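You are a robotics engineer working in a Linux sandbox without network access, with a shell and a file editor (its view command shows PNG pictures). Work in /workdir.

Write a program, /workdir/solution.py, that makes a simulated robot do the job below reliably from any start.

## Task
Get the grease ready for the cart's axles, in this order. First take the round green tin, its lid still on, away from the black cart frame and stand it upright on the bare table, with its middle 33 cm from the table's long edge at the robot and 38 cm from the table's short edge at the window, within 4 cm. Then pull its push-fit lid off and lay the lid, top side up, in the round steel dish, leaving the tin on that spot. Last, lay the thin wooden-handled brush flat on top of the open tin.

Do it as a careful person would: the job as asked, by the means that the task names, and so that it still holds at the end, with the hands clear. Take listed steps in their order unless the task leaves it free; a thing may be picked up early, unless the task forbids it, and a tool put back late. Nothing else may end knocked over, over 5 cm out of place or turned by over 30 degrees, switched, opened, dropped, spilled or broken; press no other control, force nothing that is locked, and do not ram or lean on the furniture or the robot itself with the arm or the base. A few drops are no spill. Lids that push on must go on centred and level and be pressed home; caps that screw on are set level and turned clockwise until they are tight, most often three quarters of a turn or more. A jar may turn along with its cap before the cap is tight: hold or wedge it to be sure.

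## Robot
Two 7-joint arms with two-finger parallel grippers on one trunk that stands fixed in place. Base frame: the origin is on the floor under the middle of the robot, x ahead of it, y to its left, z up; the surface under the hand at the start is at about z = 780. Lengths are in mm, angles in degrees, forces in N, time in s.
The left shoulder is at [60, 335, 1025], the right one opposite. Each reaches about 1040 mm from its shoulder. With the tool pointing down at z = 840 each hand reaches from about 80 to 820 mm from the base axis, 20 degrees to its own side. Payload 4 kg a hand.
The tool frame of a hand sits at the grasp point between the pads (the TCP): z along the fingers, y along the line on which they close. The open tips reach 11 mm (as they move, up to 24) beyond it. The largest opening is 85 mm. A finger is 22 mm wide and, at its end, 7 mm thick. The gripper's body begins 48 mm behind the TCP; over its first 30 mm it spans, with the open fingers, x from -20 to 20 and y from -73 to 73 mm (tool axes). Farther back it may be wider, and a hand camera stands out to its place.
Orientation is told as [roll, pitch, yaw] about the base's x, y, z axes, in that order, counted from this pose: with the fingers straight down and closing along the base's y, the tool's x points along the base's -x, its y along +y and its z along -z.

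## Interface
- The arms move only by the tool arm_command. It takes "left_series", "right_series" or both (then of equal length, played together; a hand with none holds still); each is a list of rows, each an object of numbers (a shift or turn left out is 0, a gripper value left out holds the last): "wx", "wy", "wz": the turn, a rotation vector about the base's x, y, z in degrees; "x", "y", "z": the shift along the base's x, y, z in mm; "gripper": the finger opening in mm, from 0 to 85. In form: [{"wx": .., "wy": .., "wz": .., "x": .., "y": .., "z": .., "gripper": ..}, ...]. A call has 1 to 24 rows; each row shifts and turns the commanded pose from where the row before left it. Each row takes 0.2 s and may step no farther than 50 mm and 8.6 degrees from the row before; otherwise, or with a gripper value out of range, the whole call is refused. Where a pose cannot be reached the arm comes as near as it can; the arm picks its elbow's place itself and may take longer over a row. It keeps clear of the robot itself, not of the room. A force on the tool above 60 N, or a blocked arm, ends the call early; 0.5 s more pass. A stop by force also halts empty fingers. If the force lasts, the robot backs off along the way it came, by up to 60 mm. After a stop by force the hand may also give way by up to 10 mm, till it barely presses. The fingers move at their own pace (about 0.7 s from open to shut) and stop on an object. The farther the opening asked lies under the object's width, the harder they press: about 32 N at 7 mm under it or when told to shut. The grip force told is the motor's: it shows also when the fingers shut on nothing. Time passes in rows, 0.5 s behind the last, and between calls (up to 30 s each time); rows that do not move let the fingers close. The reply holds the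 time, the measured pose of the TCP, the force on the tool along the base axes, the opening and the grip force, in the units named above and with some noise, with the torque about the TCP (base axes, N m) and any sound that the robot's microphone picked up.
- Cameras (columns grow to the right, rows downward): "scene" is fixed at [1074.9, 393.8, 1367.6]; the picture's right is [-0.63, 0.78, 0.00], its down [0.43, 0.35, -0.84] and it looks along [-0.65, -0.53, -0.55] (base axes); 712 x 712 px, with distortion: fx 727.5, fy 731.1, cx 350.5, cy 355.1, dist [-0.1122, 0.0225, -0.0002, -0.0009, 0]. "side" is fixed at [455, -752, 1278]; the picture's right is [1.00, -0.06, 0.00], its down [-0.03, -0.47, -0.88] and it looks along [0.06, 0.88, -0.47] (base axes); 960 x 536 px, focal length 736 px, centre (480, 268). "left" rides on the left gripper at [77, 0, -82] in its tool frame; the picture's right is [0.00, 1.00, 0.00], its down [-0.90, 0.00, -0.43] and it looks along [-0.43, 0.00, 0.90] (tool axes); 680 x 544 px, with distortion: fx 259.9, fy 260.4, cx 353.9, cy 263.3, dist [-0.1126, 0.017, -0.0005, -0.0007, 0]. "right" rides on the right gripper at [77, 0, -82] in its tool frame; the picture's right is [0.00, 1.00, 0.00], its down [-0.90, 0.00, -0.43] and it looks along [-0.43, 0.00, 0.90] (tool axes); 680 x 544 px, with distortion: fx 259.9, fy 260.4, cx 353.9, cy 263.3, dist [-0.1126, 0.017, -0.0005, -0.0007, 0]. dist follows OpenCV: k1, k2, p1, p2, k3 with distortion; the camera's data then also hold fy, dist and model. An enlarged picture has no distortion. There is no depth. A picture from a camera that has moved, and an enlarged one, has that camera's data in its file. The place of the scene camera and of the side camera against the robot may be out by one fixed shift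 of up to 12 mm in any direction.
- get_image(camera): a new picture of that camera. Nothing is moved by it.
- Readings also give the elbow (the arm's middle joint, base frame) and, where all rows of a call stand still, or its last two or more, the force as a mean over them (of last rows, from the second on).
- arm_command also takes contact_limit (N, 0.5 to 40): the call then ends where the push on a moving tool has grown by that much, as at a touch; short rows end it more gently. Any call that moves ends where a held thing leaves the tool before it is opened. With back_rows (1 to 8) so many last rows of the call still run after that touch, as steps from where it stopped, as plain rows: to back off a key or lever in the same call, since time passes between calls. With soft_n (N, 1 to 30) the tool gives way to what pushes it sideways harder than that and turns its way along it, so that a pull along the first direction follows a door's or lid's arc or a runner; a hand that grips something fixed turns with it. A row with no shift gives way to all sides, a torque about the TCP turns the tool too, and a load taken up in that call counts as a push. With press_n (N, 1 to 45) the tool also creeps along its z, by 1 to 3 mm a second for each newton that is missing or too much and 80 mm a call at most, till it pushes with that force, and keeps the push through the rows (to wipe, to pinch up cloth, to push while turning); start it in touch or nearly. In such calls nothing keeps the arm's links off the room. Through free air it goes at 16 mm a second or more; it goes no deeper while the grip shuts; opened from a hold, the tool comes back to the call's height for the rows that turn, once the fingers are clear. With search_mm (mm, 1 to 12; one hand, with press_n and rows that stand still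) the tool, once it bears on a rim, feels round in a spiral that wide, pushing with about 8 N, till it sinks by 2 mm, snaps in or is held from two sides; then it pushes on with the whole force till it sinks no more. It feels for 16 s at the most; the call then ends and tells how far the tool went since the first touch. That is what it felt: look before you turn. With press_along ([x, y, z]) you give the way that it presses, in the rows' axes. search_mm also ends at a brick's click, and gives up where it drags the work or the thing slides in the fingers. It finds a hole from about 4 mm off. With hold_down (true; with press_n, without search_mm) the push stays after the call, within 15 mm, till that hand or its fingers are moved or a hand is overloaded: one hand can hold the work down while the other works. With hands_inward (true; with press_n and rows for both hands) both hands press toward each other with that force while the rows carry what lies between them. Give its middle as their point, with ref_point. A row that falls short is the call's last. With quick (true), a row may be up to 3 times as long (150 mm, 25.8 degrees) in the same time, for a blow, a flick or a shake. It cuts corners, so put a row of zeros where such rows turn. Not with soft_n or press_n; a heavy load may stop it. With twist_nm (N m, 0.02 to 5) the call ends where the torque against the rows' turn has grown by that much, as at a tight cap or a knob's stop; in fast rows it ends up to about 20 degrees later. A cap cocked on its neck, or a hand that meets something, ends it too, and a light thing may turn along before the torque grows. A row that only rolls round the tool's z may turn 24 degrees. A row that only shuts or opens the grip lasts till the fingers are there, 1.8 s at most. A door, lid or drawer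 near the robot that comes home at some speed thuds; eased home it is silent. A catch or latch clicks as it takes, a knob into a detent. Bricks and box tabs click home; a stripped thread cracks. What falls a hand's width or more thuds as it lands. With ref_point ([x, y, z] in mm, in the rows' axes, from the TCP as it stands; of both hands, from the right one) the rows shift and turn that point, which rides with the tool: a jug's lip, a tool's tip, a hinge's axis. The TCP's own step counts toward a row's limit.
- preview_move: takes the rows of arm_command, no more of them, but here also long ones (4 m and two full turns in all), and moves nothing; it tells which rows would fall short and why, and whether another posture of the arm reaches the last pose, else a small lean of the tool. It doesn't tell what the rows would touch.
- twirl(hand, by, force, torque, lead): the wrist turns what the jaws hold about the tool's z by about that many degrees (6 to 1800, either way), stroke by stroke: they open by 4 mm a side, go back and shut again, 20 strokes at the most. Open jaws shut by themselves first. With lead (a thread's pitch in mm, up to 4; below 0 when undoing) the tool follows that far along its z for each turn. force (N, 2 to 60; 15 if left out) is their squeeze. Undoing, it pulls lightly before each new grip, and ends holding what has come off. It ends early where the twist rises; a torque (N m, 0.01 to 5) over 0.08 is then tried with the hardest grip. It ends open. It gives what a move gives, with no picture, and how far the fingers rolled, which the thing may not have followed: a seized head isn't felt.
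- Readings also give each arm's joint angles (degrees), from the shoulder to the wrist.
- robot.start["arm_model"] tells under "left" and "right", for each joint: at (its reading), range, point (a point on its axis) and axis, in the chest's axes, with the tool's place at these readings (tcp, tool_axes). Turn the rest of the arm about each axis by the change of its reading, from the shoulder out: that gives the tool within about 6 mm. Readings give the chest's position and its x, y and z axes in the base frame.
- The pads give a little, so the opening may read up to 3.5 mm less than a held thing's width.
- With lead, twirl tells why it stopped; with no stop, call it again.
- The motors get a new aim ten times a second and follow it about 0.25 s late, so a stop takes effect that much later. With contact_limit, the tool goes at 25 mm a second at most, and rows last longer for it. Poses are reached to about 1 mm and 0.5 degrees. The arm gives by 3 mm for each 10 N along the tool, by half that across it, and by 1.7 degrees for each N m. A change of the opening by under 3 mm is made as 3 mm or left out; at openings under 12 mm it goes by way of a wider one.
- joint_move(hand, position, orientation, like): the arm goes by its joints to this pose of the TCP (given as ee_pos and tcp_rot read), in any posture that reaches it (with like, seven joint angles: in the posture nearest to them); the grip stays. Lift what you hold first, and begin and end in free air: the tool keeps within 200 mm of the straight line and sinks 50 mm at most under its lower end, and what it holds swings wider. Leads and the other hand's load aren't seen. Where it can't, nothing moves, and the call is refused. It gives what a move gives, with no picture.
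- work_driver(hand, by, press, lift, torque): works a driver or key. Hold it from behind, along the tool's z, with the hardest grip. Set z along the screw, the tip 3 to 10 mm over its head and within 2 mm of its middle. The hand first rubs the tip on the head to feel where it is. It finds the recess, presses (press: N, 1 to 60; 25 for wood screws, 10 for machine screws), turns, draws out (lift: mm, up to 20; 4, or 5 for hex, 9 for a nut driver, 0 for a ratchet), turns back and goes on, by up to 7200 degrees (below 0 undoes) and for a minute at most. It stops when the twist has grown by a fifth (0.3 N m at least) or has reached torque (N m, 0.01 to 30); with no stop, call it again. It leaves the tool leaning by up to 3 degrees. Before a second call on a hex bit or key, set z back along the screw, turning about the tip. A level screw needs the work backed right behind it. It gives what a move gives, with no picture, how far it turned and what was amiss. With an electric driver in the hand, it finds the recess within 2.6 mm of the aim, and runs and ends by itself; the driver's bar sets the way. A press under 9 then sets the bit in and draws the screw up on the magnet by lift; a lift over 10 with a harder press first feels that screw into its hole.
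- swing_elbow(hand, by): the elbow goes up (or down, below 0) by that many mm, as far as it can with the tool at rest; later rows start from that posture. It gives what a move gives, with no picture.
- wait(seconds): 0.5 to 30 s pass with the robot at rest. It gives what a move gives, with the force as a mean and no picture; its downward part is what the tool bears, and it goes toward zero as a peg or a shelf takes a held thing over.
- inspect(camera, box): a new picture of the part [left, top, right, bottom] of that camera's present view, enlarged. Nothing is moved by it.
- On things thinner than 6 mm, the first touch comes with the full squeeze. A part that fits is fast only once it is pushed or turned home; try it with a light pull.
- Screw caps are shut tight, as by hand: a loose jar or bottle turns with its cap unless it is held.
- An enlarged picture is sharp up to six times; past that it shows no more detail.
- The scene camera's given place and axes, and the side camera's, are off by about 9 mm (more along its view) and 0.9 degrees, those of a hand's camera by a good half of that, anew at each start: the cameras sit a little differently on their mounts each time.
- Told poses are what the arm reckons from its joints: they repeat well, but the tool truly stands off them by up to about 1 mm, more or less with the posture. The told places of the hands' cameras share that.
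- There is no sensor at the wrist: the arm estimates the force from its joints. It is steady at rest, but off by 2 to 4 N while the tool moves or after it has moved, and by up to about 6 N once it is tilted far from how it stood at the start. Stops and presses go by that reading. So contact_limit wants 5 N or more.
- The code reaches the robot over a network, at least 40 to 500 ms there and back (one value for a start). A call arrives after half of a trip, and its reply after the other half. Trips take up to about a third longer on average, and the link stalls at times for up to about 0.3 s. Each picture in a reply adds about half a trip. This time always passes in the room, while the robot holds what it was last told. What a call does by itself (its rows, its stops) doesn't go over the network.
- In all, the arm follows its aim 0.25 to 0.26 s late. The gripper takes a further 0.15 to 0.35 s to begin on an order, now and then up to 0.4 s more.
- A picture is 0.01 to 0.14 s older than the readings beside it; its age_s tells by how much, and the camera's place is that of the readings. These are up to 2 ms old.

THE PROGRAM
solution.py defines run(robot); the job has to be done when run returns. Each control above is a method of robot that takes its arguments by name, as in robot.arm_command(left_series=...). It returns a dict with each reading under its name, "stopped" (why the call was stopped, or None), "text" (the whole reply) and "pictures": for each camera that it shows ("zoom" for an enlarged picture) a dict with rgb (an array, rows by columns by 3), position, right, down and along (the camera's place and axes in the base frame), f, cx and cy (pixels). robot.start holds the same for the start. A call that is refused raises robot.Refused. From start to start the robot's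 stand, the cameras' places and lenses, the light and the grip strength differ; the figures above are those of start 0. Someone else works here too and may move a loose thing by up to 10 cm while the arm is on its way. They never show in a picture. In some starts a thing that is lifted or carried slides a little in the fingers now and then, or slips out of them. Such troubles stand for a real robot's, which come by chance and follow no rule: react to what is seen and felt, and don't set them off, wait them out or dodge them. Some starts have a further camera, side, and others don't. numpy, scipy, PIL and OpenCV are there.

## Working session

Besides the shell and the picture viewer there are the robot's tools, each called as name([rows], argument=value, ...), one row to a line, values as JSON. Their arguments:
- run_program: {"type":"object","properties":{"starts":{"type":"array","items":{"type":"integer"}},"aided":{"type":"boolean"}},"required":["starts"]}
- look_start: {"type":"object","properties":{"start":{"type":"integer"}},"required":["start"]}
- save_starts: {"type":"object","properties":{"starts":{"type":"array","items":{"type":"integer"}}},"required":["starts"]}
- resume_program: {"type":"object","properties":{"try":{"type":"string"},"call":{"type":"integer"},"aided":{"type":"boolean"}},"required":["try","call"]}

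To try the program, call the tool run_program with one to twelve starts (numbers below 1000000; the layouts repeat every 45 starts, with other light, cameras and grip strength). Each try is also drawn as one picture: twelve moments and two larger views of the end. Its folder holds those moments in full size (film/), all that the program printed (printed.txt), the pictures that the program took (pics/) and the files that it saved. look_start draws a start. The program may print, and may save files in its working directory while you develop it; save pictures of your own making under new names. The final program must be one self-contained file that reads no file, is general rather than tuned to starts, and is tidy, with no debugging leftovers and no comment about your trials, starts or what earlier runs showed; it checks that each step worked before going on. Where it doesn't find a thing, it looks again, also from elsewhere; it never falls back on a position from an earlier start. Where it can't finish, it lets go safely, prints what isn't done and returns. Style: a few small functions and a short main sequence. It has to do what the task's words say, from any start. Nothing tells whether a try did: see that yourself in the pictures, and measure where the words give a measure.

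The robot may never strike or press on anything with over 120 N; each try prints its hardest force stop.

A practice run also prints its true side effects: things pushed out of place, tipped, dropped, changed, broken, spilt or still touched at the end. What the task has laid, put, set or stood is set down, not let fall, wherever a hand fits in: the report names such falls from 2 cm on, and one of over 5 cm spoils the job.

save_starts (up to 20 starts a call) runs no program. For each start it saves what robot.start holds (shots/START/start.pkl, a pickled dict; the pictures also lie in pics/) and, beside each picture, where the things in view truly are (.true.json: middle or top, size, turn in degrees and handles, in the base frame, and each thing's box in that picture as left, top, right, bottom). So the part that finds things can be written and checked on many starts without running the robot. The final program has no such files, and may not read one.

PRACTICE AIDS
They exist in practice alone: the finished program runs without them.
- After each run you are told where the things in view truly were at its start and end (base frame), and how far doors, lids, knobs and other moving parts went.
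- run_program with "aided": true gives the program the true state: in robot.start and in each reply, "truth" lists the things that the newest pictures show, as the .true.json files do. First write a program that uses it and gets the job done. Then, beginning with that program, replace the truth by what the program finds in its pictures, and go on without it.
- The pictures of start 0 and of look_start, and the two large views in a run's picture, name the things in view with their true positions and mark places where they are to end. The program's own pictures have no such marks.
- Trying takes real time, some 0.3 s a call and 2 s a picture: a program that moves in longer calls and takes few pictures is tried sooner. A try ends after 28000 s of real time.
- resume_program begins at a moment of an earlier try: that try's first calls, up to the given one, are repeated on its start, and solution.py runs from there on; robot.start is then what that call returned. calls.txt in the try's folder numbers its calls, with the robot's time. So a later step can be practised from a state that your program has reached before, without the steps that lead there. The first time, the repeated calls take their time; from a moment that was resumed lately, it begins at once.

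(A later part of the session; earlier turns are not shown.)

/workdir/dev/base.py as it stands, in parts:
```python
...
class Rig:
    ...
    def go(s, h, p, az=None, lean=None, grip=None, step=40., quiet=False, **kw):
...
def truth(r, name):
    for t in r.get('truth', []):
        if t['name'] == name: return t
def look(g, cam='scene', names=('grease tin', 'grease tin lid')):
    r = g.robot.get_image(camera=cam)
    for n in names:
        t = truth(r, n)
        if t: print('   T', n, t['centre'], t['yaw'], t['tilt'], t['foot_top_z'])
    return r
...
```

```bash
cd /workdir; d=$(ls -d runs/* | tail -1); cut -c1-230 $d/printed.txt; ls $d/pics/*.png
```

```text
left t 8.9 [560.5, 380.4, 1019.4] [ 0.5  0.4 -0.6] [-0.2, -15.1, -110.1] F [-2.1, 0.4, 0.4] w 85.1 0.0 J [-6, 34, 14, 67, -20, 90, -50]  
right t 11.5 [523.6, -288.8, 988.0] [ 0.6  0.2 -1. ] [-0.1, 0.2, -70.3] F [-2.4, -0.3, -0.6] w 85.1 0.1 J [-23, 31, -46, 86, 23, 73, 85]  
right t 13.8 [523.2, -288.8, 928.7] [ 0.2  0.2 -0.3] [0.0, 35.1, -109.9] F [-3.1, 0.5, 0.0] w 85.1 0.1 J [-52, 39, -52, 105, -7, 42, 83]  
right t 17.2 [522.5, -288.0, 858.1] [-0.5  1.  -0.9] [-0.1, 35.2, -109.8] F [-1.0, -0.4, -1.5] w 85.1 0.1 J [-49, 46, -49, 109, -4, 32, 86]  
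right t 18.8 [523.2, -289.0, 858.7]  [-0.1, 35.2, -109.8] F [-1.0, -0.2, 0.3] w 74.5 32.1 J [-49, 46, -49, 109, -4, 32, 86]  
right t 20.3 [523.3, -288.9, 918.8] [ 0.3  0.1 -0.2] [-0.1, 35.1, -109.8] F [-1.3, -1.2, -3.3] w 74.5 32.0 J [-51, 40, -52, 105, -6, 40, 83]  
right t 24.9 [660.0, 140.6, 868.9] [ 0.   0.6 -1.1] [0.0, 35.1, -109.9] F [-0.3, 0.4, -0.6] w 74.5 32.1 J [18, 57, -26, 63, -2, 35, 44]  
right t 26.1 [659.7, 140.2, 824.1] [-0.3  0.2 -0.9] [-0.1, 35.1, -109.9] F [-1.2, 0.0, -0.6] w 74.5 31.3 J [17, 61, -27, 65, -1, 31, 46]  
right t 27.9 [660.3, 140.4, 811.9] [0.3 0.4 6.9] [-0.1, 35.1, -109.8] F [-1.4, -1.1, 1.5] w 74.5 31.9 J [17, 62, -27, 65, -1, 30, 46] stopped in row 5 (right hand): the force on the tool changed by as much as was asked; the comman
right t 29.6 [660.4, 140.4, 812.0]  [-0.1, 35.1, -109.8] F [-1.3, -0.6, 1.7] w 85.1 0.0 J [17, 62, -27, 65, -1, 30, 46]  
   T grease tin [661.0, 140.0, 798.0] 89.0 0 [780.0, 816.0]
   T grease tin lid [661.0, 140.0, 813.0] 89.0 0 [808.0, 817.0]
right t 31.2 [640.1, 83.7, 820.3] [-0.4  0.1  0.3] [0.0, 35.2, -109.8] F [-3.4, 0.4, -0.2] w 85.1 0.1 J [10, 57, -30, 77, -1, 25, 50]  
right t 32.8 [636.3, 74.8, 820.0] [-0.8  0.6  0. ] [-0.1, 64.9, -109.9] F [-3.1, -1.0, -0.3] w 85.1 0.0 J [-17, 83, -64, 93, 9, -2, 74]  
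right t 34.0 [639.0, 84.3, 797.2] [-1.5  0.7 -0.3] [-0.2, 64.9, -110.0] F [-2.8, -0.4, -0.1] w 85.1 0.1 J [-16, 86, -64, 91, 10, -2, 74]  
right t 35.7 [654.5, 125.0, 797.3] [-1.1 -0.2 -0.2] [-0.2, 64.8, -110.0] F [-2.3, -0.3, -0.3] w 85.1 0.1 J [-10, 86, -64, 84, 10, -2, 73]  
right t 37.5 [654.5, 124.8, 797.5]  [0.0, 64.9, -109.8] F [-2.5, -0.4, -0.1] w 69.5 31.5 J [-10, 86, -64, 84, 10, -2, 73]  
   T grease tin [661.0, 141.0, 798.0] 89.0 0 [780.0, 816.0]
   T grease tin lid [661.0, 141.0, 813.0] 89.0 0 [808.0, 817.0]
left t 40.3 [686.8, 212.0, 929.1] [0.8 2.4 0.3] [-0.1, -15.1, -110.1] F [-1.4, 1.0, -1.2] w 85.1 0.0 J [8, 55, 12, 42, -24, 89, -68]  
left t 42.0 [666.8, 159.7, 870.5] [-0.2  2.3 -0.3] [-0.2, -15.1, -110.1] F [0.2, 0.9, 0.3] w 85.1 0.0 J [13, 55, 11, 54, -24, 77, -69]  
   T grease tin [661.0, 141.0, 798.0] 89.0 0 [780.0, 816.0]
   T grease tin lid [661.0, 141.0, 813.0] 89.0 0 [808.0, 817.0]
left t 45.6 [663.7, 146.8, 823.0] [1.2 1.6 0.5] [-0.1, -15.1, -110.1] F [0.4, 1.3, 0.7] w 85.1 0.0 J [14, 58, 11, 57, -25, 71, -68]  
   T grease tin [661.0, 141.0, 798.0] 89.0 0 [780.0, 816.0]
   T grease tin lid [661.0, 141.0, 813.0] 89.0 0 [808.0, 817.0]
   T grease tin [661.0, 141.0, 798.0] 89.0 0 [780.0, 816.0]
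   T grease tin lid [661.0, 141.0, 813.0] 89.0 0 [808.0, 817.0]
left t 47.9 [663.5, 147.0, 823.3]  [-0.2, -15.1, -110.1] F [-0.5, 1.6, 1.8] w 74.5 31.6 J [14, 58, 11, 57, -25, 71, -68]  
right t 47.9 [654.6, 124.8, 797.5]  [0.1, 64.9, -109.7] F [-2.2, -0.4, 0.0] w 69.5 31.9 J [-10, 86, -64, 84, 10, -2, 73]  
left t 48.8 [663.3, 147.4, 825.0] [ 0.8  2.2 -1.5] [-0.2, -15.0, -110.0] F [1.1, 1.4, -4.2] w 74.5 32.4 J [14, 57, 11, 57, -25, 71, -69]  
right t 48.8 [654.5, 125.1, 799.4]  [0.0, 65.0, -109.8] F [-2.9, -1.2, 2.6] w 69.5 31.7 J [-10, 86, -64, 84, 10, -2, 73]  
left t 49.6 [663.8, 147.5, 828.5] [ 1.3  2.3 -2. ] [-0.2, -14.9, -110.0] F [1.4, 1.8, -9.9] w 74.5 31.0 J [14, 57, 11, 57, -25, 72, -69]  
right t 49.6 [655.0, 125.7, 802.6]  [0.2, 65.3, -109.6] F [-3.5, -1.5, 6.9] w 69.5 31.9 J [-10, 86, -64, 84, 10, -2, 73]  
left t 50.4 [663.6, 147.7, 830.8] [ 1.1  2.5 -3.7] [-0.2, -14.9, -110.0] F [1.8, 2.0, -12.7] w 74.5 31.3 J [14, 57, 11, 57, -25, 72, -69]  
right t 50.4 [655.1, 125.9, 804.7]  [0.4, 65.5, -109.5] F [-5.2, -1.5, 9.7] w 69.5 31.9 J [-10, 86, -64, 85, 10, -2, 73]  
left t 51.3 [663.5, 148.0, 833.1] [ 1.   2.8 -5.4] [-0.3, -14.8, -109.8] F [2.6, 1.8, -15.9] w 74.5 32.4 J [14, 57, 11, 57, -25, 72, -69]  
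right t 51.3 [655.2, 126.5, 807.0]  [0.7, 65.7, -109.2] F [-5.5, -1.2, 12.6] w 69.5 31.9 J [-10, 86, -65, 85, 10, -2, 73]  
left t 52.1 [663.7, 147.8, 835.6] [ 1.2  2.6 -6.9] [-0.5, -14.8, -109.7] F [3.6, 1.8, -18.0] w 74.5 31.9 J [14, 57, 11, 56, -25, 73, -69]  
right t 52.1 [655.2, 126.5, 808.9]  [1.2, 66.0, -108.9] F [-6.3, -2.5, 15.2] w 69.5 31.3 J [-10, 86, -65, 85, 10, -2, 73]  
left t 53.0 [663.5, 145.6, 848.6] [1.  0.4 2.1] [0.0, -15.2, -110.2] F [-0.9, 0.6, -0.5] w 74.1 31.5 J [14, 56, 11, 56, -25, 74, -69]  ['heard: pop']
right t 53.0 [654.5, 125.4, 797.1]  [-0.3, 65.0, -110.1] F [-3.2, -0.2, 1.1] w 69.5 31.9 J [-10, 86, -64, 84, 10, -2, 73]  ['heard: pop']
left t 53.8 [663.5, 146.7, 851.4] [1.  1.5 0.9] [-0.1, -15.1, -110.1] F [-0.6, 1.3, -1.2] w 74.1 32.0 J [14, 56, 11, 56, -25, 74, -70]  
right t 53.8 [654.6, 125.3, 797.1]  [-0.2, 65.0, -110.1] F [-2.9, 0.5, 0.4] w 69.5 32.1 J [-10, 86, -64, 84, 10, -2, 73]  
left t 54.7 [663.8, 146.9, 855.3] [1.3 1.7 0.8] [-0.1, -15.1, -110.1] F [-0.6, 1.3, -0.7] w 74.1 31.8 J [14, 56, 11, 55, -25, 75, -70]  
right t 54.7 [654.9, 125.1, 797.1]  [-0.3, 65.0, -110.2] F [-2.6, -0.2, 0.2] w 69.5 31.7 J [-10, 86, -64, 84, 10, -2, 73]  
   T grease tin [661.0, 141.0, 798.0] 88.0 0 [780.0, 816.0]
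   T grease tin lid [662.0, 141.0, 844.0] 88.0 1 [839.0, 850.0]
   T grease tin [661.0, 141.0, 798.0] 88.0 0 [780.0, 816.0]
   T grease tin lid [662.0, 141.0, 844.0] 88.0 1 [838.0, 850.0]
   T grease tin [661.0, 141.0, 798.0] 88.0 0 [780.0, 816.0]
   T grease tin lid [662.0, 141.0, 844.0] 88.0 1 [838.0, 850.0]
left t 56.6 [690.7, 221.9, 894.9] [0.8 1.5 0.4] [-0.1, -15.2, -110.2] F [0.0, -0.2, -0.5] w 74.1 31.5 J [6, 57, 11, 45, -24, 85, -66]  
right t 58.4 [654.8, 125.3, 797.2]  [-0.3, 65.0, -110.2] F [-2.6, 0.2, 1.3] w 85.1 0.0 J [-10, 86, -64, 84, 10, -2, 73]  
   T grease tin [661.0, 141.0, 798.0] 88.0 0 [780.0, 816.0]
   T grease tin lid [689.0, 216.0, 884.0] 88.0 1 [878.0, 889.0]
right t 60.1 [635.8, 75.8, 800.1] [-1.3  0.6  0.1] [-0.1, 65.0, -110.0] F [-1.1, -1.1, 0.7] w 85.1 0.1 J [-17, 86, -64, 92, 12, -3, 74]  
right t 61.3 [625.9, 46.8, 899.7] [-0.9 -0.2 -0.3] [-0.3, 64.8, -110.2] F [-1.3, -1.1, 0.9] w 85.1 0.1 J [-22, 72, -66, 98, 7, 1, 68]  
right t 64.0 [558.7, -329.6, 1000.2] [-1.3  0.4  0.2] [0.0, 20.3, -110.1] F [-1.7, -0.2, -0.2] w 85.1 0.1 J [-44, 35, -53, 85, 9, 64, 65]  
   T grease tin [661.0, 141.0, 798.0] 88.0 0 [780.0, 816.0]
   T grease tin lid [689.0, 216.0, 884.0] 88.0 1 [878.0, 890.0]
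left t 68.5 [442.6, -122.6, 891.3] [1.1 3.2 1.3] [-0.1, -14.9, -110.1] F [-0.8, 1.1, 0.1] w 74.1 31.6 J [48, 42, 10, 77, -24, 59, -99]  
   T grease tin [661.0, 141.0, 798.0] 88.0 0 [780.0, 816.0]
   T grease tin lid [440.0, -129.0, 881.0] 88.0 1 [875.0, 887.0]
left t 69.9 [442.4, -123.3, 851.3] [0.9 2.5 1.3] [-0.1, -15.1, -110.1] F [-0.4, -0.9, 0.2] w 74.1 31.7 J [47, 45, 9, 79, -26, 54, -96]  
left t 72.7 [442.3, -123.5, 819.9] [ 0.8  2.3 24.9] [-0.1, -15.1, -110.1] F [-0.3, 1.4, 1.2] w 74.1 31.7 J [47, 47, 8, 81, -26, 50, -95] stopped in row 10 (left hand): the force on the tool changed by as much as was asked; the com
   T grease tin lid [440.0, -129.0, 809.0] 88.0 1 [803.0, 815.0]
   T steel parts dish [440.0, -130.0, 809.0] 90.0 0 [788.0, 830.0]
left t 74.6 [442.4, -123.6, 819.8]  [-0.1, -15.1, -110.1] F [0.0, 1.3, 1.0] w 85.1 0.1 J [47, 47, 8, 81, -26, 50, -95]  
   T grease tin lid [440.0, -129.0, 807.0] 87.0 0 [802.0, 811.0]
   T steel parts dish [440.0, -130.0, 809.0] 90.0 0 [788.0, 830.0]
left t 76.6 [441.8, -125.6, 900.1] [0.3 0.2 0.1] [-0.1, -15.0, -110.1] F [-1.3, 0.5, -1.8] w 85.1 0.1 J [48, 41, 10, 76, -24, 60, -99]  
   T grease tin lid [440.0, -129.0, 807.0] 87.0 0 [802.0, 811.0]
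   T steel parts dish [440.0, -130.0, 809.0] 90.0 0 [788.0, 830.0]
runs/007_start0/pics/000_left.png
runs/007_start0/pics/000_right.png
runs/007_start0/pics/000_scene.png
runs/007_start0/pics/000_side.png
runs/007_start0/pics/016_right.png
runs/007_start0/pics/024_right.png
runs/007_start0/pics/027_left.png
runs/007_start0/pics/030_scene.png
runs/007_start0/pics/031_side.png
runs/007_start0/pics/042_left.png
runs/007_start0/pics/043_right.png
runs/007_start0/pics/044_scene.png
runs/007_start0/pics/047_right.png
runs/007_start0/pics/052_left.png
runs/007_start0/pics/055_left.png
runs/007_start0/pics/058_left.png
runs/007_start0/pics/061_left.png
runs/007_start0/pics/063_left.png
```

```bash
cd /workdir; cat > dev/sheet.py <<'E'
import sys,cv2,numpy as np
def sheet(files,out,cols=3,w=560,h=448,gamma=1):
    ims=[]
    for f in files:
        im=cv2.imread(f) if isinstance(f,str) else f
        sc=min(w/im.shape[1],h/im.shape[0]); r=cv2.resize(im,None,fx=sc,fy=sc,interpolation=cv2.INTER_AREA)
        if gamma!=1: r=(255*(r/255.)**gamma).astype(np.uint8)
        c=np.zeros((h,w,3),np.uint8); c[:r.shape[0],:r.shape[1]]=r[:h,:w]
        if isinstance(f,str): cv2.putText(c,f.replace('runs/','').replace('pics/','')[-34:],(5,15),0,0.45,(0,255,255),1)
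        ims.append(c)
    while len(ims)%cols: ims.append(ims[0]*0)
    cv2.imwrite(out,np.vstack([np.hstack(ims[i:i+cols]) for i in range(0,len(ims),cols)]))
if __name__=='__main__': sheet(sys.argv[2:],sys.argv[1])
E
d=runs/007_start0/pics; python3 dev/sheet.py t1.png $d/024_right.png $d/027_left.png $d/030_scene.png $d/042_left.png $d/043_right.png $d/047_right.png $d/055_left.png $d/058_left.png $d/063_left.png
```

```text
(no output)
```

View /workdir/t1.png

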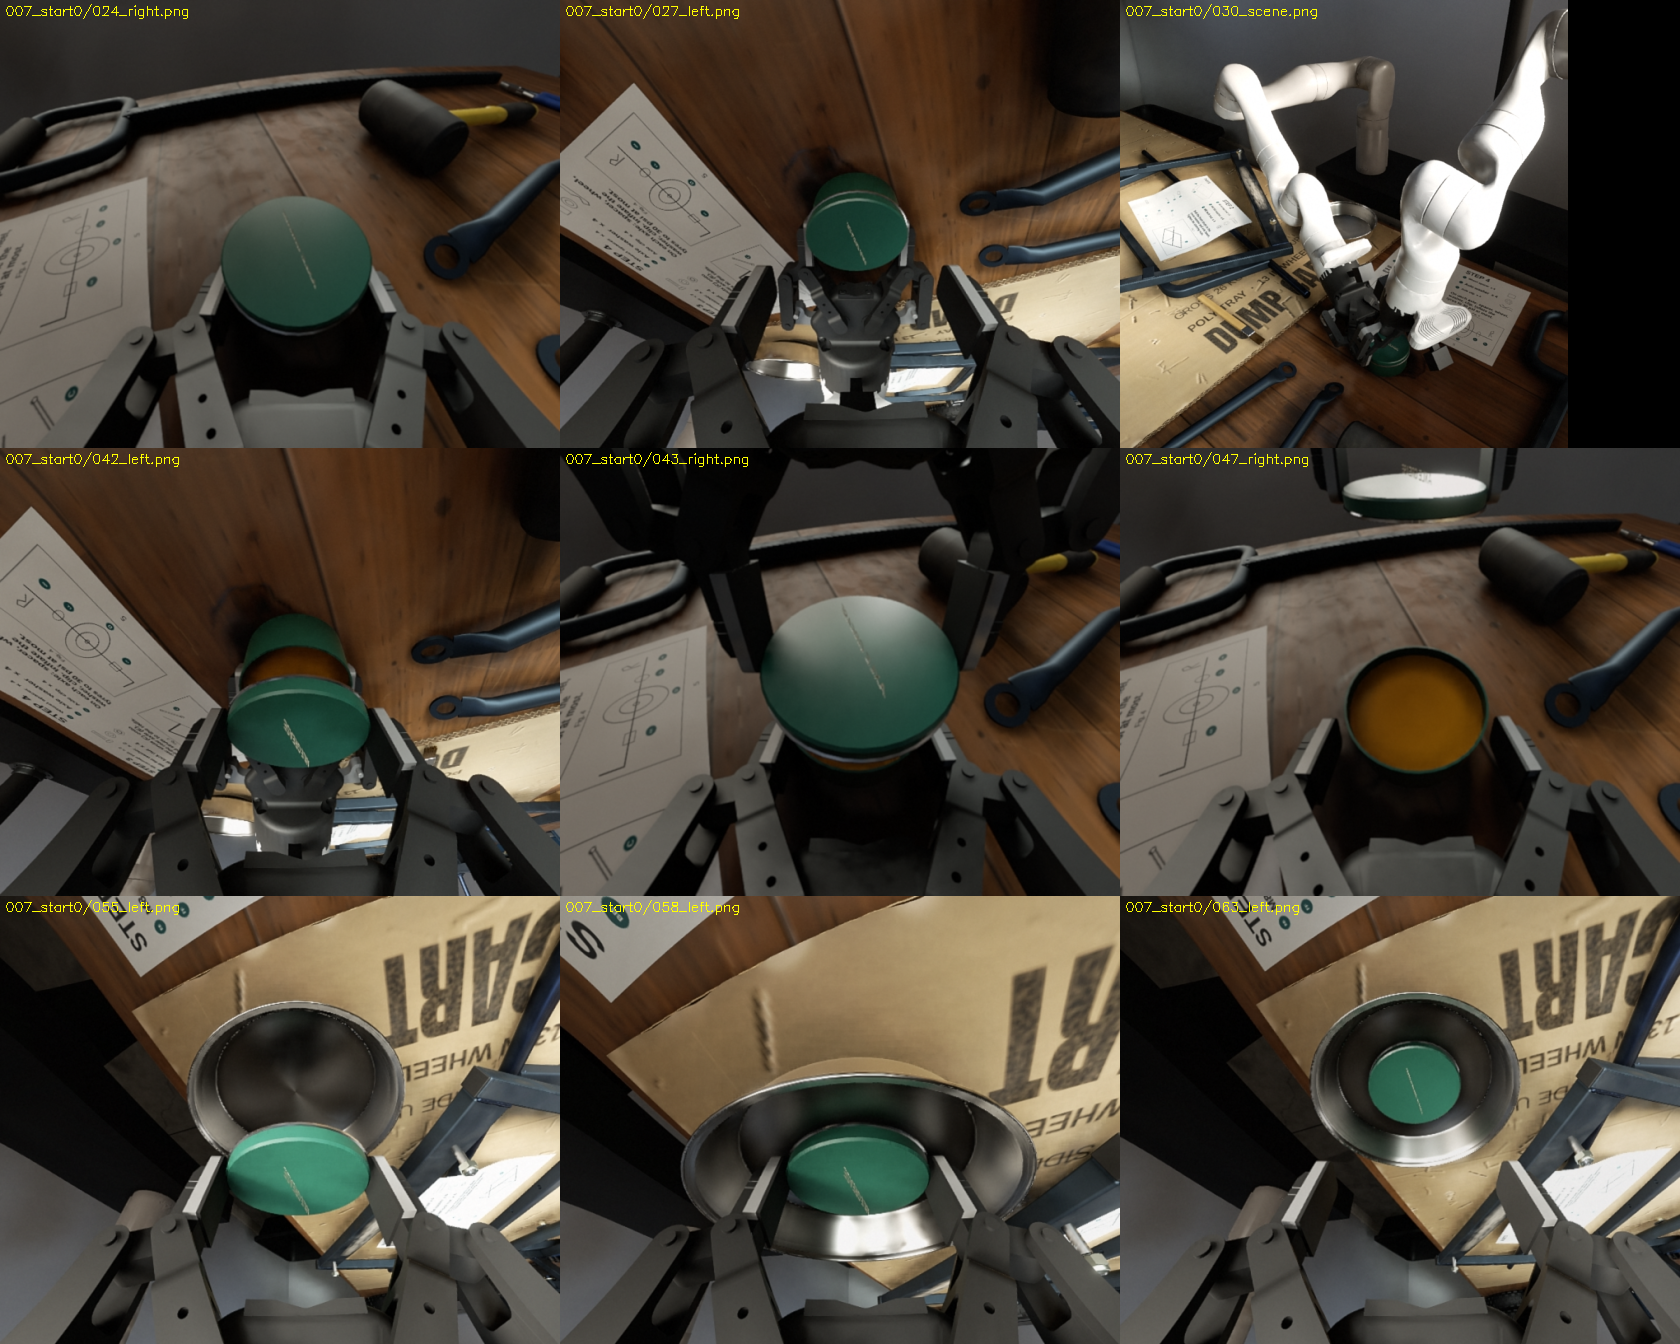

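```bash
cd /workdir; cat dev/base.py > solution.py; cat >> solution.py <<'E'

def run(robot):
    g = Rig(robot)
    tin = np.array(truth(robot.start, 'grease tin lid')['centre']); brush = np.array(truth(robot.start, 'grease brush')['centre'])
    goal = np.array(truth(robot.start, 'assembly table right end')['top'])
    pickle.dump(robot.start['truth'], open('truth.pkl', 'wb'))
    for p, az, lean in [((480, -260, 1060), 140, 20), ((560, -220, 1020), 95, -5), ((640, -160, 1000), 30, 40)]:
        g.go('right', p, az, lean); look(g, 'right', ())
    g.go('right', tin + 90 * Z, 70, 35); look(g, 'right')
    g.go('right', (560, -330, 1040), 70, 35)
    for p, az, lean in [((470, 380, 1080), 215, 10), ((540, 400, 1060), 260, 10), ((520, 120, 1020), 285, 35), ((720, 120, 1000), 320, 45)]:
        g.go('left', p, az, lean); look(g, 'left', ())
    g.go('left', brush + 120 * Z, 290, 45); look(g, 'left', ('grease brush',))
    robot.inspect(camera='left', box=[190, 60, 520, 330])
    g.go('left', (600, 220, 1020), 375, 15); look(g, 'left', ())
    g.go('left', (600, 300, 1020), 430, -15); look(g, 'left', ())
E
```

```text
(no output)
```

run_program(starts=[0,1,2,3,4,7,8,10,12,14,15,16], aided=true)

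```text
start 0: the program ran to its end; ended at 32 s after 24 calls; force stops 0; side effects: none; picture: runs/008_start0/film.png
truly, at the start (base frame, mm): grease tin middle [523.0, -289.0, 844.0], turned 90.0 degrees; assembly table right end top [660.0, 140.0, 780.0], turned 90.0 degrees; grease brush middle [770.0, -119.0, 792.0], turned 90.0 degrees; wheel fitting sheet middle [465.0, 135.0, 780.0], its own corners [[583.0, 1.0, 780.0], [563.0, 284.0, 780.0], [347.0, 269.0, 780.0], [367.0, -14.0, 780.0]], 100% lying open; grease tin lid middle [523.0, -289.0, 859.0], turned 90.0 degrees; lock nut middle [563.0, -218.0, 849.0], turned 90.0 degrees; steel parts dish middle [440.0, -130.0, 809.0], turned 90.0 degrees; lock nut middle [383.0, -542.0, 849.0], turned 90.0 degrees; tow handle middle [812.0, 400.0, 793.0], turned 90.0 degrees
truly, at the end (base frame, mm): grease tin middle [523.0, -289.0, 844.0], turned 90.0 degrees; assembly table right end top [660.0, 140.0, 780.0], turned 90.0 degrees; grease brush middle [770.0, -119.0, 792.0], turned 90.0 degrees; grease tin lid middle [523.0, -289.0, 859.0], turned 90.0 degrees; lock nut middle [563.0, -218.0, 849.0], turned 90.0 degrees; tow handle middle [812.0, 400.0, 793.0], turned 90.0 degrees; instruction leaflet middle [616.0, -468.0, 797.0], its own corners [[681.0, -634.0, 790.0], [757.0, -361.0, 788.0], [551.0, -302.0, 806.0], [475.0, -576.0, 801.0]], 100% lying open; rear axle assembly middle [668.0, -471.0, 798.0], turned 80.0 degrees; wheel fitting sheet middle [465.0, 135.0, 780.0], its own corners [[583.0, 1.0, 780.0], [563.0, 284.0, 780.0], [347.0, 269.0, 780.0], [367.0, -14.0, 780.0]], 100% lying open; steel parts dish middle [440.0, -130.0, 809.0], turned 90.0 degrees;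 lock nut middle [383.0, -542.0, 849.0], turned 90.0 degrees; rubber mallet middle [950.0, 245.0, 809.0], turned -177.0 degrees; left rear strut middle [874.0, 119.0, 785.0], turned 123.0 degrees; cart chassis middle [773.0, -549.0, 857.0], turned 90.0 degrees
right t 1.9 [480.0, -260.4, 1059.4] [ 0.  -0.4 -0.6] [-0.2, 20.2, -40.3] F [-2.1, 1.5, 0.1] w 85.1 0.0 J [-29, 37, -57, 71, 13, 96, 116]  
right t 4.1 [559.5, -220.1, 1020.4] [-0.5 -0.1  0.4] [0.2, -5.1, -85.4] F [-1.1, -0.6, -0.1] w 85.1 0.1 J [-5, 34, -37, 71, 25, 83, 64]  
right t 7.3 [640.0, -159.7, 1000.5] [0.  0.3 0.5] [-0.3, 40.1, -150.4] F [-2.6, -0.9, -0.8] w 85.1 0.1 J [-11, 24, -28, 102, -2, 17, 20]  
right t 9.4 [523.0, -288.6, 949.6] [0.  0.4 0.6] [0.4, 35.1, -109.8] F [-2.5, -2.5, 0.0] w 85.1 0.2 J [-57, 42, -64, 103, 5, 44, 70]  
   T grease tin [523.0, -289.0, 844.0] 90.0 0 [826.0, 862.0]
   T grease tin lid [523.0, -289.0, 859.0] 90.0 0 [854.0, 863.0]
right t 11.1 [559.1, -330.2, 1040.4] [-0.9 -0.2  0.4] [0.2, 34.9, -109.9] F [-0.8, -0.2, -1.6] w 85.1 0.0 J [-57, 40, -66, 85, 4, 64, 70]  
left t 13.6 [469.6, 379.6, 1079.7] [-0.4 -0.4 -0.3] [0.0, 10.1, 34.9] F [0.0, 0.8, -0.8] w 85.1 0.1 J [-29, 23, -29, 75, 5, 93, 146]  
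left t 16.5 [539.9, 400.2, 1060.3] [-0.1  0.2  0.3] [0.1, 10.1, 79.9] F [-1.4, 0.3, -0.4] w 85.1 0.1 J [-25, 29, -19, 68, -1, 88, 108]  
left t 19.1 [519.2, 119.8, 1020.0] [-0.8 -0.2  0. ] [-0.1, 35.0, 104.9] F [-2.1, -0.4, -1.0] w 85.1 0.1 J [-14, 22, -27, 98, -29, 50, 82]  
left t 21.2 [720.3, 119.5, 999.9] [ 0.3 -0.5 -0.1] [0.2, 44.9, 140.1] F [-2.8, -1.2, -0.2] w 85.1 0.0 J [-2, 34, -16, 87, -33, 24, 58]  
left t 24.3 [770.2, -119.2, 912.6] [ 0.2 -0.2  0.6] [0.0, 45.0, 109.9] F [-2.8, 0.1, -1.7] w 85.1 0.0 J [16, 65, -17, 41, -25, 48, 64]  
   T grease brush [770.0, -119.0, 792.0] 90.0 0 [788.0, 795.0]
left t 27.9 [599.4, 221.0, 1019.9] [-0.6  1.  -0.1] [0.2, 14.9, -164.9] F [-0.6, -2.3, -0.3] w 85.1 0.0 J [38, 27, 36, 82, -12, 62, -18]  
left t 31.4 [599.4, 299.6, 1019.6] [-0.6 -0.4 -0.4] [-0.1, -15.1, -109.8] F [-0.6, 0.4, 0.7] w 85.1 0.1 J [14, 41, 40, 61, -36, 96, -50]

start 1: the program ran to its end; ended at 35 s after 24 calls; force stops 0; side effects: none; picture: runs/008_start1/film.png
truly, at the start (base frame, mm): grease tin middle [473.0, -240.0, 844.0], turned 90.0 degrees; assembly table right end top [610.0, 190.0, 780.0], turned 90.0 degrees; grease brush middle [720.0, -69.0, 792.0], turned 90.0 degrees; grease tin lid middle [473.0, -240.0, 859.0], turned 90.0 degrees; lock nut middle [513.0, -168.0, 849.0], turned 90.0 degrees; wheel fitting sheet middle [415.0, 185.0, 780.0], its own corners [[533.0, 51.0, 780.0], [513.0, 334.0, 780.0], [297.0, 319.0, 780.0], [317.0, 36.0, 780.0]], 100% lying open; steel parts dish middle [390.0, -80.0, 809.0], turned 90.0 degrees; lock nut middle [333.0, -492.0, 849.0], turned 90.0 degrees; instruction leaflet middle [566.0, -418.0, 797.0], its own corners [[631.0, -584.0, 790.0], [707.0, -311.0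, 788.0], [501.0, -253.0, 806.0], [425.0, -526.0, 801.0]], 100% lying open; rear axle assembly middle [618.0, -421.0, 798.0], turned 80.0 degrees
truly, at the end (base frame, mm): grease tin middle [473.0, -240.0, 844.0], turned 90.0 degrees; assembly table right end top [610.0, 190.0, 780.0], turned 90.0 degrees; grease brush middle [720.0, -69.0, 792.0], turned 90.0 degrees; grease tin lid middle [473.0, -240.0, 859.0], turned 90.0 degrees; lock nut middle [513.0, -168.0, 849.0], turned 90.0 degrees; instruction leaflet middle [566.0, -418.0, 797.0], its own corners [[631.0, -584.0, 790.0], [707.0, -311.0, 788.0], [501.0, -253.0, 806.0], [425.0, -526.0, 801.0]], 100% lying open; rear axle assembly middle [618.0, -421.0, 798.0], turned 80.0 degrees; tow handle middle [762.0, 450.0, 793.0], turned 90.0 degrees; rubber mallet middle [900.0, 295.0, 809.0], turned -177.0 degrees; wheel fitting sheet middle [415.0, 185.0, 780.0], its own corners [[533.0, 51.0, 780.0], [513.0, 334.0, 780.0], [297.0, 319.0, 780.0], [317.0, 36.0, 780.0]], 100% lying open; lock nut middle [333.0, -492.0, 849.0], turned 90.0 degrees; left rear strut middle [824.0, 169.0, 785.0], turned 123.0 degrees; cart chassis middle [723.0, -499.0, 857.0], turned 90.0 degrees; steel parts dish middle [390.0, -80.0, 809.0], turned 90.0 degrees; flattened carton middle [668.0, -615.0, 784.0], turned 90.0 degrees; right rear strut middle [845.0, 84.0, 785.0], turned -122.0 degrees
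right t 2.1 [479.5, -260.9, 1059.8] [-0.5 -0.9 -0.2] [-0.2, 19.8, -40.0] F [-2.4, 0.2, 0.6] w 85.1 0.0 J [-29, 37, -56, 71, 12, 96, 116]  
right t 4.9 [559.8, -220.7, 1020.2] [-0.2 -0.7  0.2] [0.1, -5.2, -85.3] F [-0.8, -2.0, -1.1] w 85.1 0.1 J [-4, 34, -37, 71, 25, 83, 64]  
right t 8.4 [640.1, -160.2, 1001.0] [ 0.1 -0.2  1. ] [-0.2, 40.2, -150.3] F [-0.5, 0.7, 1.0] w 85.1 0.0 J [-11, 24, -28, 102, -2, 17, 20]  
right t 11.1 [472.9, -239.9, 949.6] [-0.1  0.1  0.6] [0.3, 35.0, -109.7] F [-1.4, 0.8, 0.8] w 85.1 0.1 J [-59, 37, -69, 114, 3, 36, 67]  
   T grease tin [473.0, -240.0, 844.0] 90.0 0 [826.0, 862.0]
   T grease tin lid [473.0, -240.0, 859.0] 90.0 0 [854.0, 863.0]
right t 13.3 [559.8, -329.7, 1040.6] [-0.2  0.3  0.6] [-0.1, 35.0, -109.8] F [-1.1, 1.3, 1.2] w 85.1 0.1 J [-57, 41, -67, 85, 4, 64, 70]  
left t 15.3 [470.1, 380.6, 1080.4] [0.1 0.6 0.4] [0.0, 10.1, 35.1] F [0.3, -1.4, 1.2] w 85.1 0.0 J [-25, 22, -23, 75, 3, 93, 148]  
left t 17.9 [540.7, 399.7, 1060.7] [ 0.7 -0.3  0.7] [0.1, 9.9, 80.0] F [-1.0, -0.5, -0.6] w 85.1 0.2 J [-22, 28, -13, 68, -3, 88, 110]  
left t 21.1 [520.3, 119.7, 1020.7] [ 0.3 -0.3  0.7] [-0.1, 34.9, 104.8] F [0.0, 1.1, 1.0] w 85.1 0.1 J [-11, 21, -22, 98, -31, 52, 84]  
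left t 23.8 [720.9, 119.4, 1001.0] [ 0.9 -0.6  1. ] [0.0, 45.0, 139.8] F [-1.8, 1.2, 1.3] w 85.1 0.1 J [0, 34, -12, 87, -39, 25, 63]  
left t 26.4 [720.7, -69.0, 912.4] [0.7 0.  0.4] [-0.1, 45.0, 109.9] F [0.4, 1.4, 1.4] w 85.1 0.0 J [9, 55, -20, 63, -31, 38, 74]  
   T grease brush [720.0, -69.0, 792.0] 90.0 0 [788.0, 795.0]
left t 31.1 [600.1, 219.8, 1020.7] [ 0.1 -0.2  0.7] [0.0, 15.1, -165.2] F [-0.5, 0.0, 0.9] w 85.1 0.1 J [41, 28, 41, 82, -15, 62, -15]  
left t 34.3 [600.5, 298.8, 1020.5] [ 0.5 -1.2  0.5] [0.1, -14.9, -110.1] F [-0.4, -1.7, 0.4] w 85.1 0.1 J [15, 42, 44, 60, -39, 97, -48]

start 2: the program ran to its end; ended at 26 s after 24 calls; force stops 0; side effects: none; picture: runs/008_start2/film.png
truly, at the start (base frame, mm): grease tin middle [522.0, -190.0, 844.0], turned 90.0 degrees; assembly table right end top [660.0, 240.0, 780.0], turned 90.0 degrees; grease brush middle [770.0, -20.0, 792.0], turned 90.0 degrees; wheel fitting sheet middle [465.0, 235.0, 780.0], its own corners [[583.0, 101.0, 780.0], [563.0, 384.0, 780.0], [347.0, 369.0, 780.0], [367.0, 86.0, 780.0]], 100% lying open; grease tin lid middle [522.0, -190.0, 859.0], turned 90.0 degrees; lock nut middle [562.0, -118.0, 849.0], turned 90.0 degrees; steel parts dish middle [440.0, -30.0, 809.0], turned 90.0 degrees; lock nut middle [383.0, -442.0, 849.0], turned 90.0 degrees; tow handle middle [813.0, 500.0, 793.0], turned 90.0 degrees; instruction leaflet middle [616.0, -368.0, 797.0], its own corners [[680.0, -534.0, 790.0], [757.0, -261.0, 788.0], [551.0, -203.0, 806.0], [474.0, -476.0, 801.0]], 100% lying open
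truly, at the end (base frame, mm): grease tin middle [522.0, -190.0, 844.0], turned 90.0 degrees; assembly table right end top [660.0, 240.0, 780.0], turned 90.0 degrees; grease brush middle [770.0, -20.0, 792.0], turned 90.0 degrees; grease tin lid middle [522.0, -190.0, 859.0], turned 90.0 degrees; instruction leaflet middle [616.0, -368.0, 797.0], its own corners [[680.0, -534.0, 790.0], [757.0, -261.0, 788.0], [551.0, -203.0, 806.0], [474.0, -476.0, 801.0]], 100% lying open; rear axle assembly middle [668.0, -372.0, 798.0], turned 80.0 degrees; lock nut middle [383.0, -442.0, 849.0], turned 90.0 degrees; wheel fitting sheet middle [465.0, 235.0, 780.0], its own corners [[583.0, 101.0, 780.0], [563.0, 384.0, 780.0], [347.0, 369.0, 780.0], [367.0, 86.0, 780.0]], 100% lying open; lock nut middle [562.0, -118.0, 849.0], turned 90.0 degrees; tow handle middle [813.0, 500.0, 793.0], turned 90.0 degrees; rubber mallet middle [950.0, 345.0, 809.0], turned -177.0 degrees; cart chassis middle [773.0, -449.0, 857.0], turned 90.0 degrees; left rear strut middle [874.0, 219.0, 785.0], turned 123.0 degrees; flattened carton middle [718.0, -565.0, 784.0], turned 90.0 degrees; steel parts dish middle [440.0, -30.0, 809.0], turned 90.0 degrees; right rear strut middle [895.0, 133.0, 785.0], turned -122.0 degrees
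right t 1.8 [480.3, -260.3, 1059.6] [ 0.3 -0.3 -0.4] [0.0, 20.1, -40.1] F [-0.7, 2.5, 1.2] w 85.2 0.1 J [-21, 32, -37, 71, 2, 95, 126]  
right t 3.8 [560.3, -219.4, 1020.3] [0.3 0.6 0.3] [0.0, -5.3, -85.0] F [-0.7, -0.6, -1.8] w 85.2 0.1 J [4, 32, -21, 71, 16, 81, 70]  
right t 6.7 [640.4, -160.1, 1000.9] [ 0.4 -0.1  0.9] [-0.2, 40.1, -150.1] F [-0.3, -1.9, 2.8] w 85.2 0.0 J [-4, 23, -18, 102, -18, 18, 34]  
right t 8.6 [521.2, -190.0, 949.5] [-0.8  0.   0.5] [0.1, 35.1, -109.8] F [1.4, 1.7, 0.7] w 85.2 0.1 J [-37, 32, -47, 107, -16, 36, 79]  
   T grease tin [522.0, -190.0, 844.0] 90.0 0 [826.0, 862.0]
   T grease tin lid [522.0, -190.0, 859.0] 90.0 0 [854.0, 863.0]
right t 10.4 [560.0, -330.2, 1040.4] [ 0.  -0.2  0.4] [0.1, 35.1, -109.9] F [-1.1, 2.5, 0.9] w 85.2 0.0 J [-49, 32, -46, 85, -13, 65, 84]  
left t 11.9 [469.5, 380.3, 1080.0] [-0.5  0.3  0. ] [-0.3, 10.1, 35.0] F [-0.8, 0.0, -0.6] w 85.2 0.0 J [-18, 21, -12, 75, -1, 93, 152]  
left t 13.8 [540.6, 399.9, 1059.7] [ 0.6 -0.1 -0.3] [0.3, 10.1, 79.9] F [-0.9, -1.0, -1.3] w 85.2 0.1 J [-16, 28, -3, 69, -8, 88, 114]  
left t 16.1 [520.1, 119.8, 1020.1] [ 0.1 -0.2  0.1] [0.4, 34.8, 105.3] F [0.2, -0.6, -0.1] w 85.2 0.1 J [-2, 20, -10, 98, -36, 54, 88]  
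left t 17.9 [721.2, 119.9, 1000.0] [ 1.2 -0.1  0. ] [0.2, 44.8, 140.0] F [0.0, -1.5, -0.6] w 85.2 0.0 J [6, 33, -4, 88, -47, 28, 69]  
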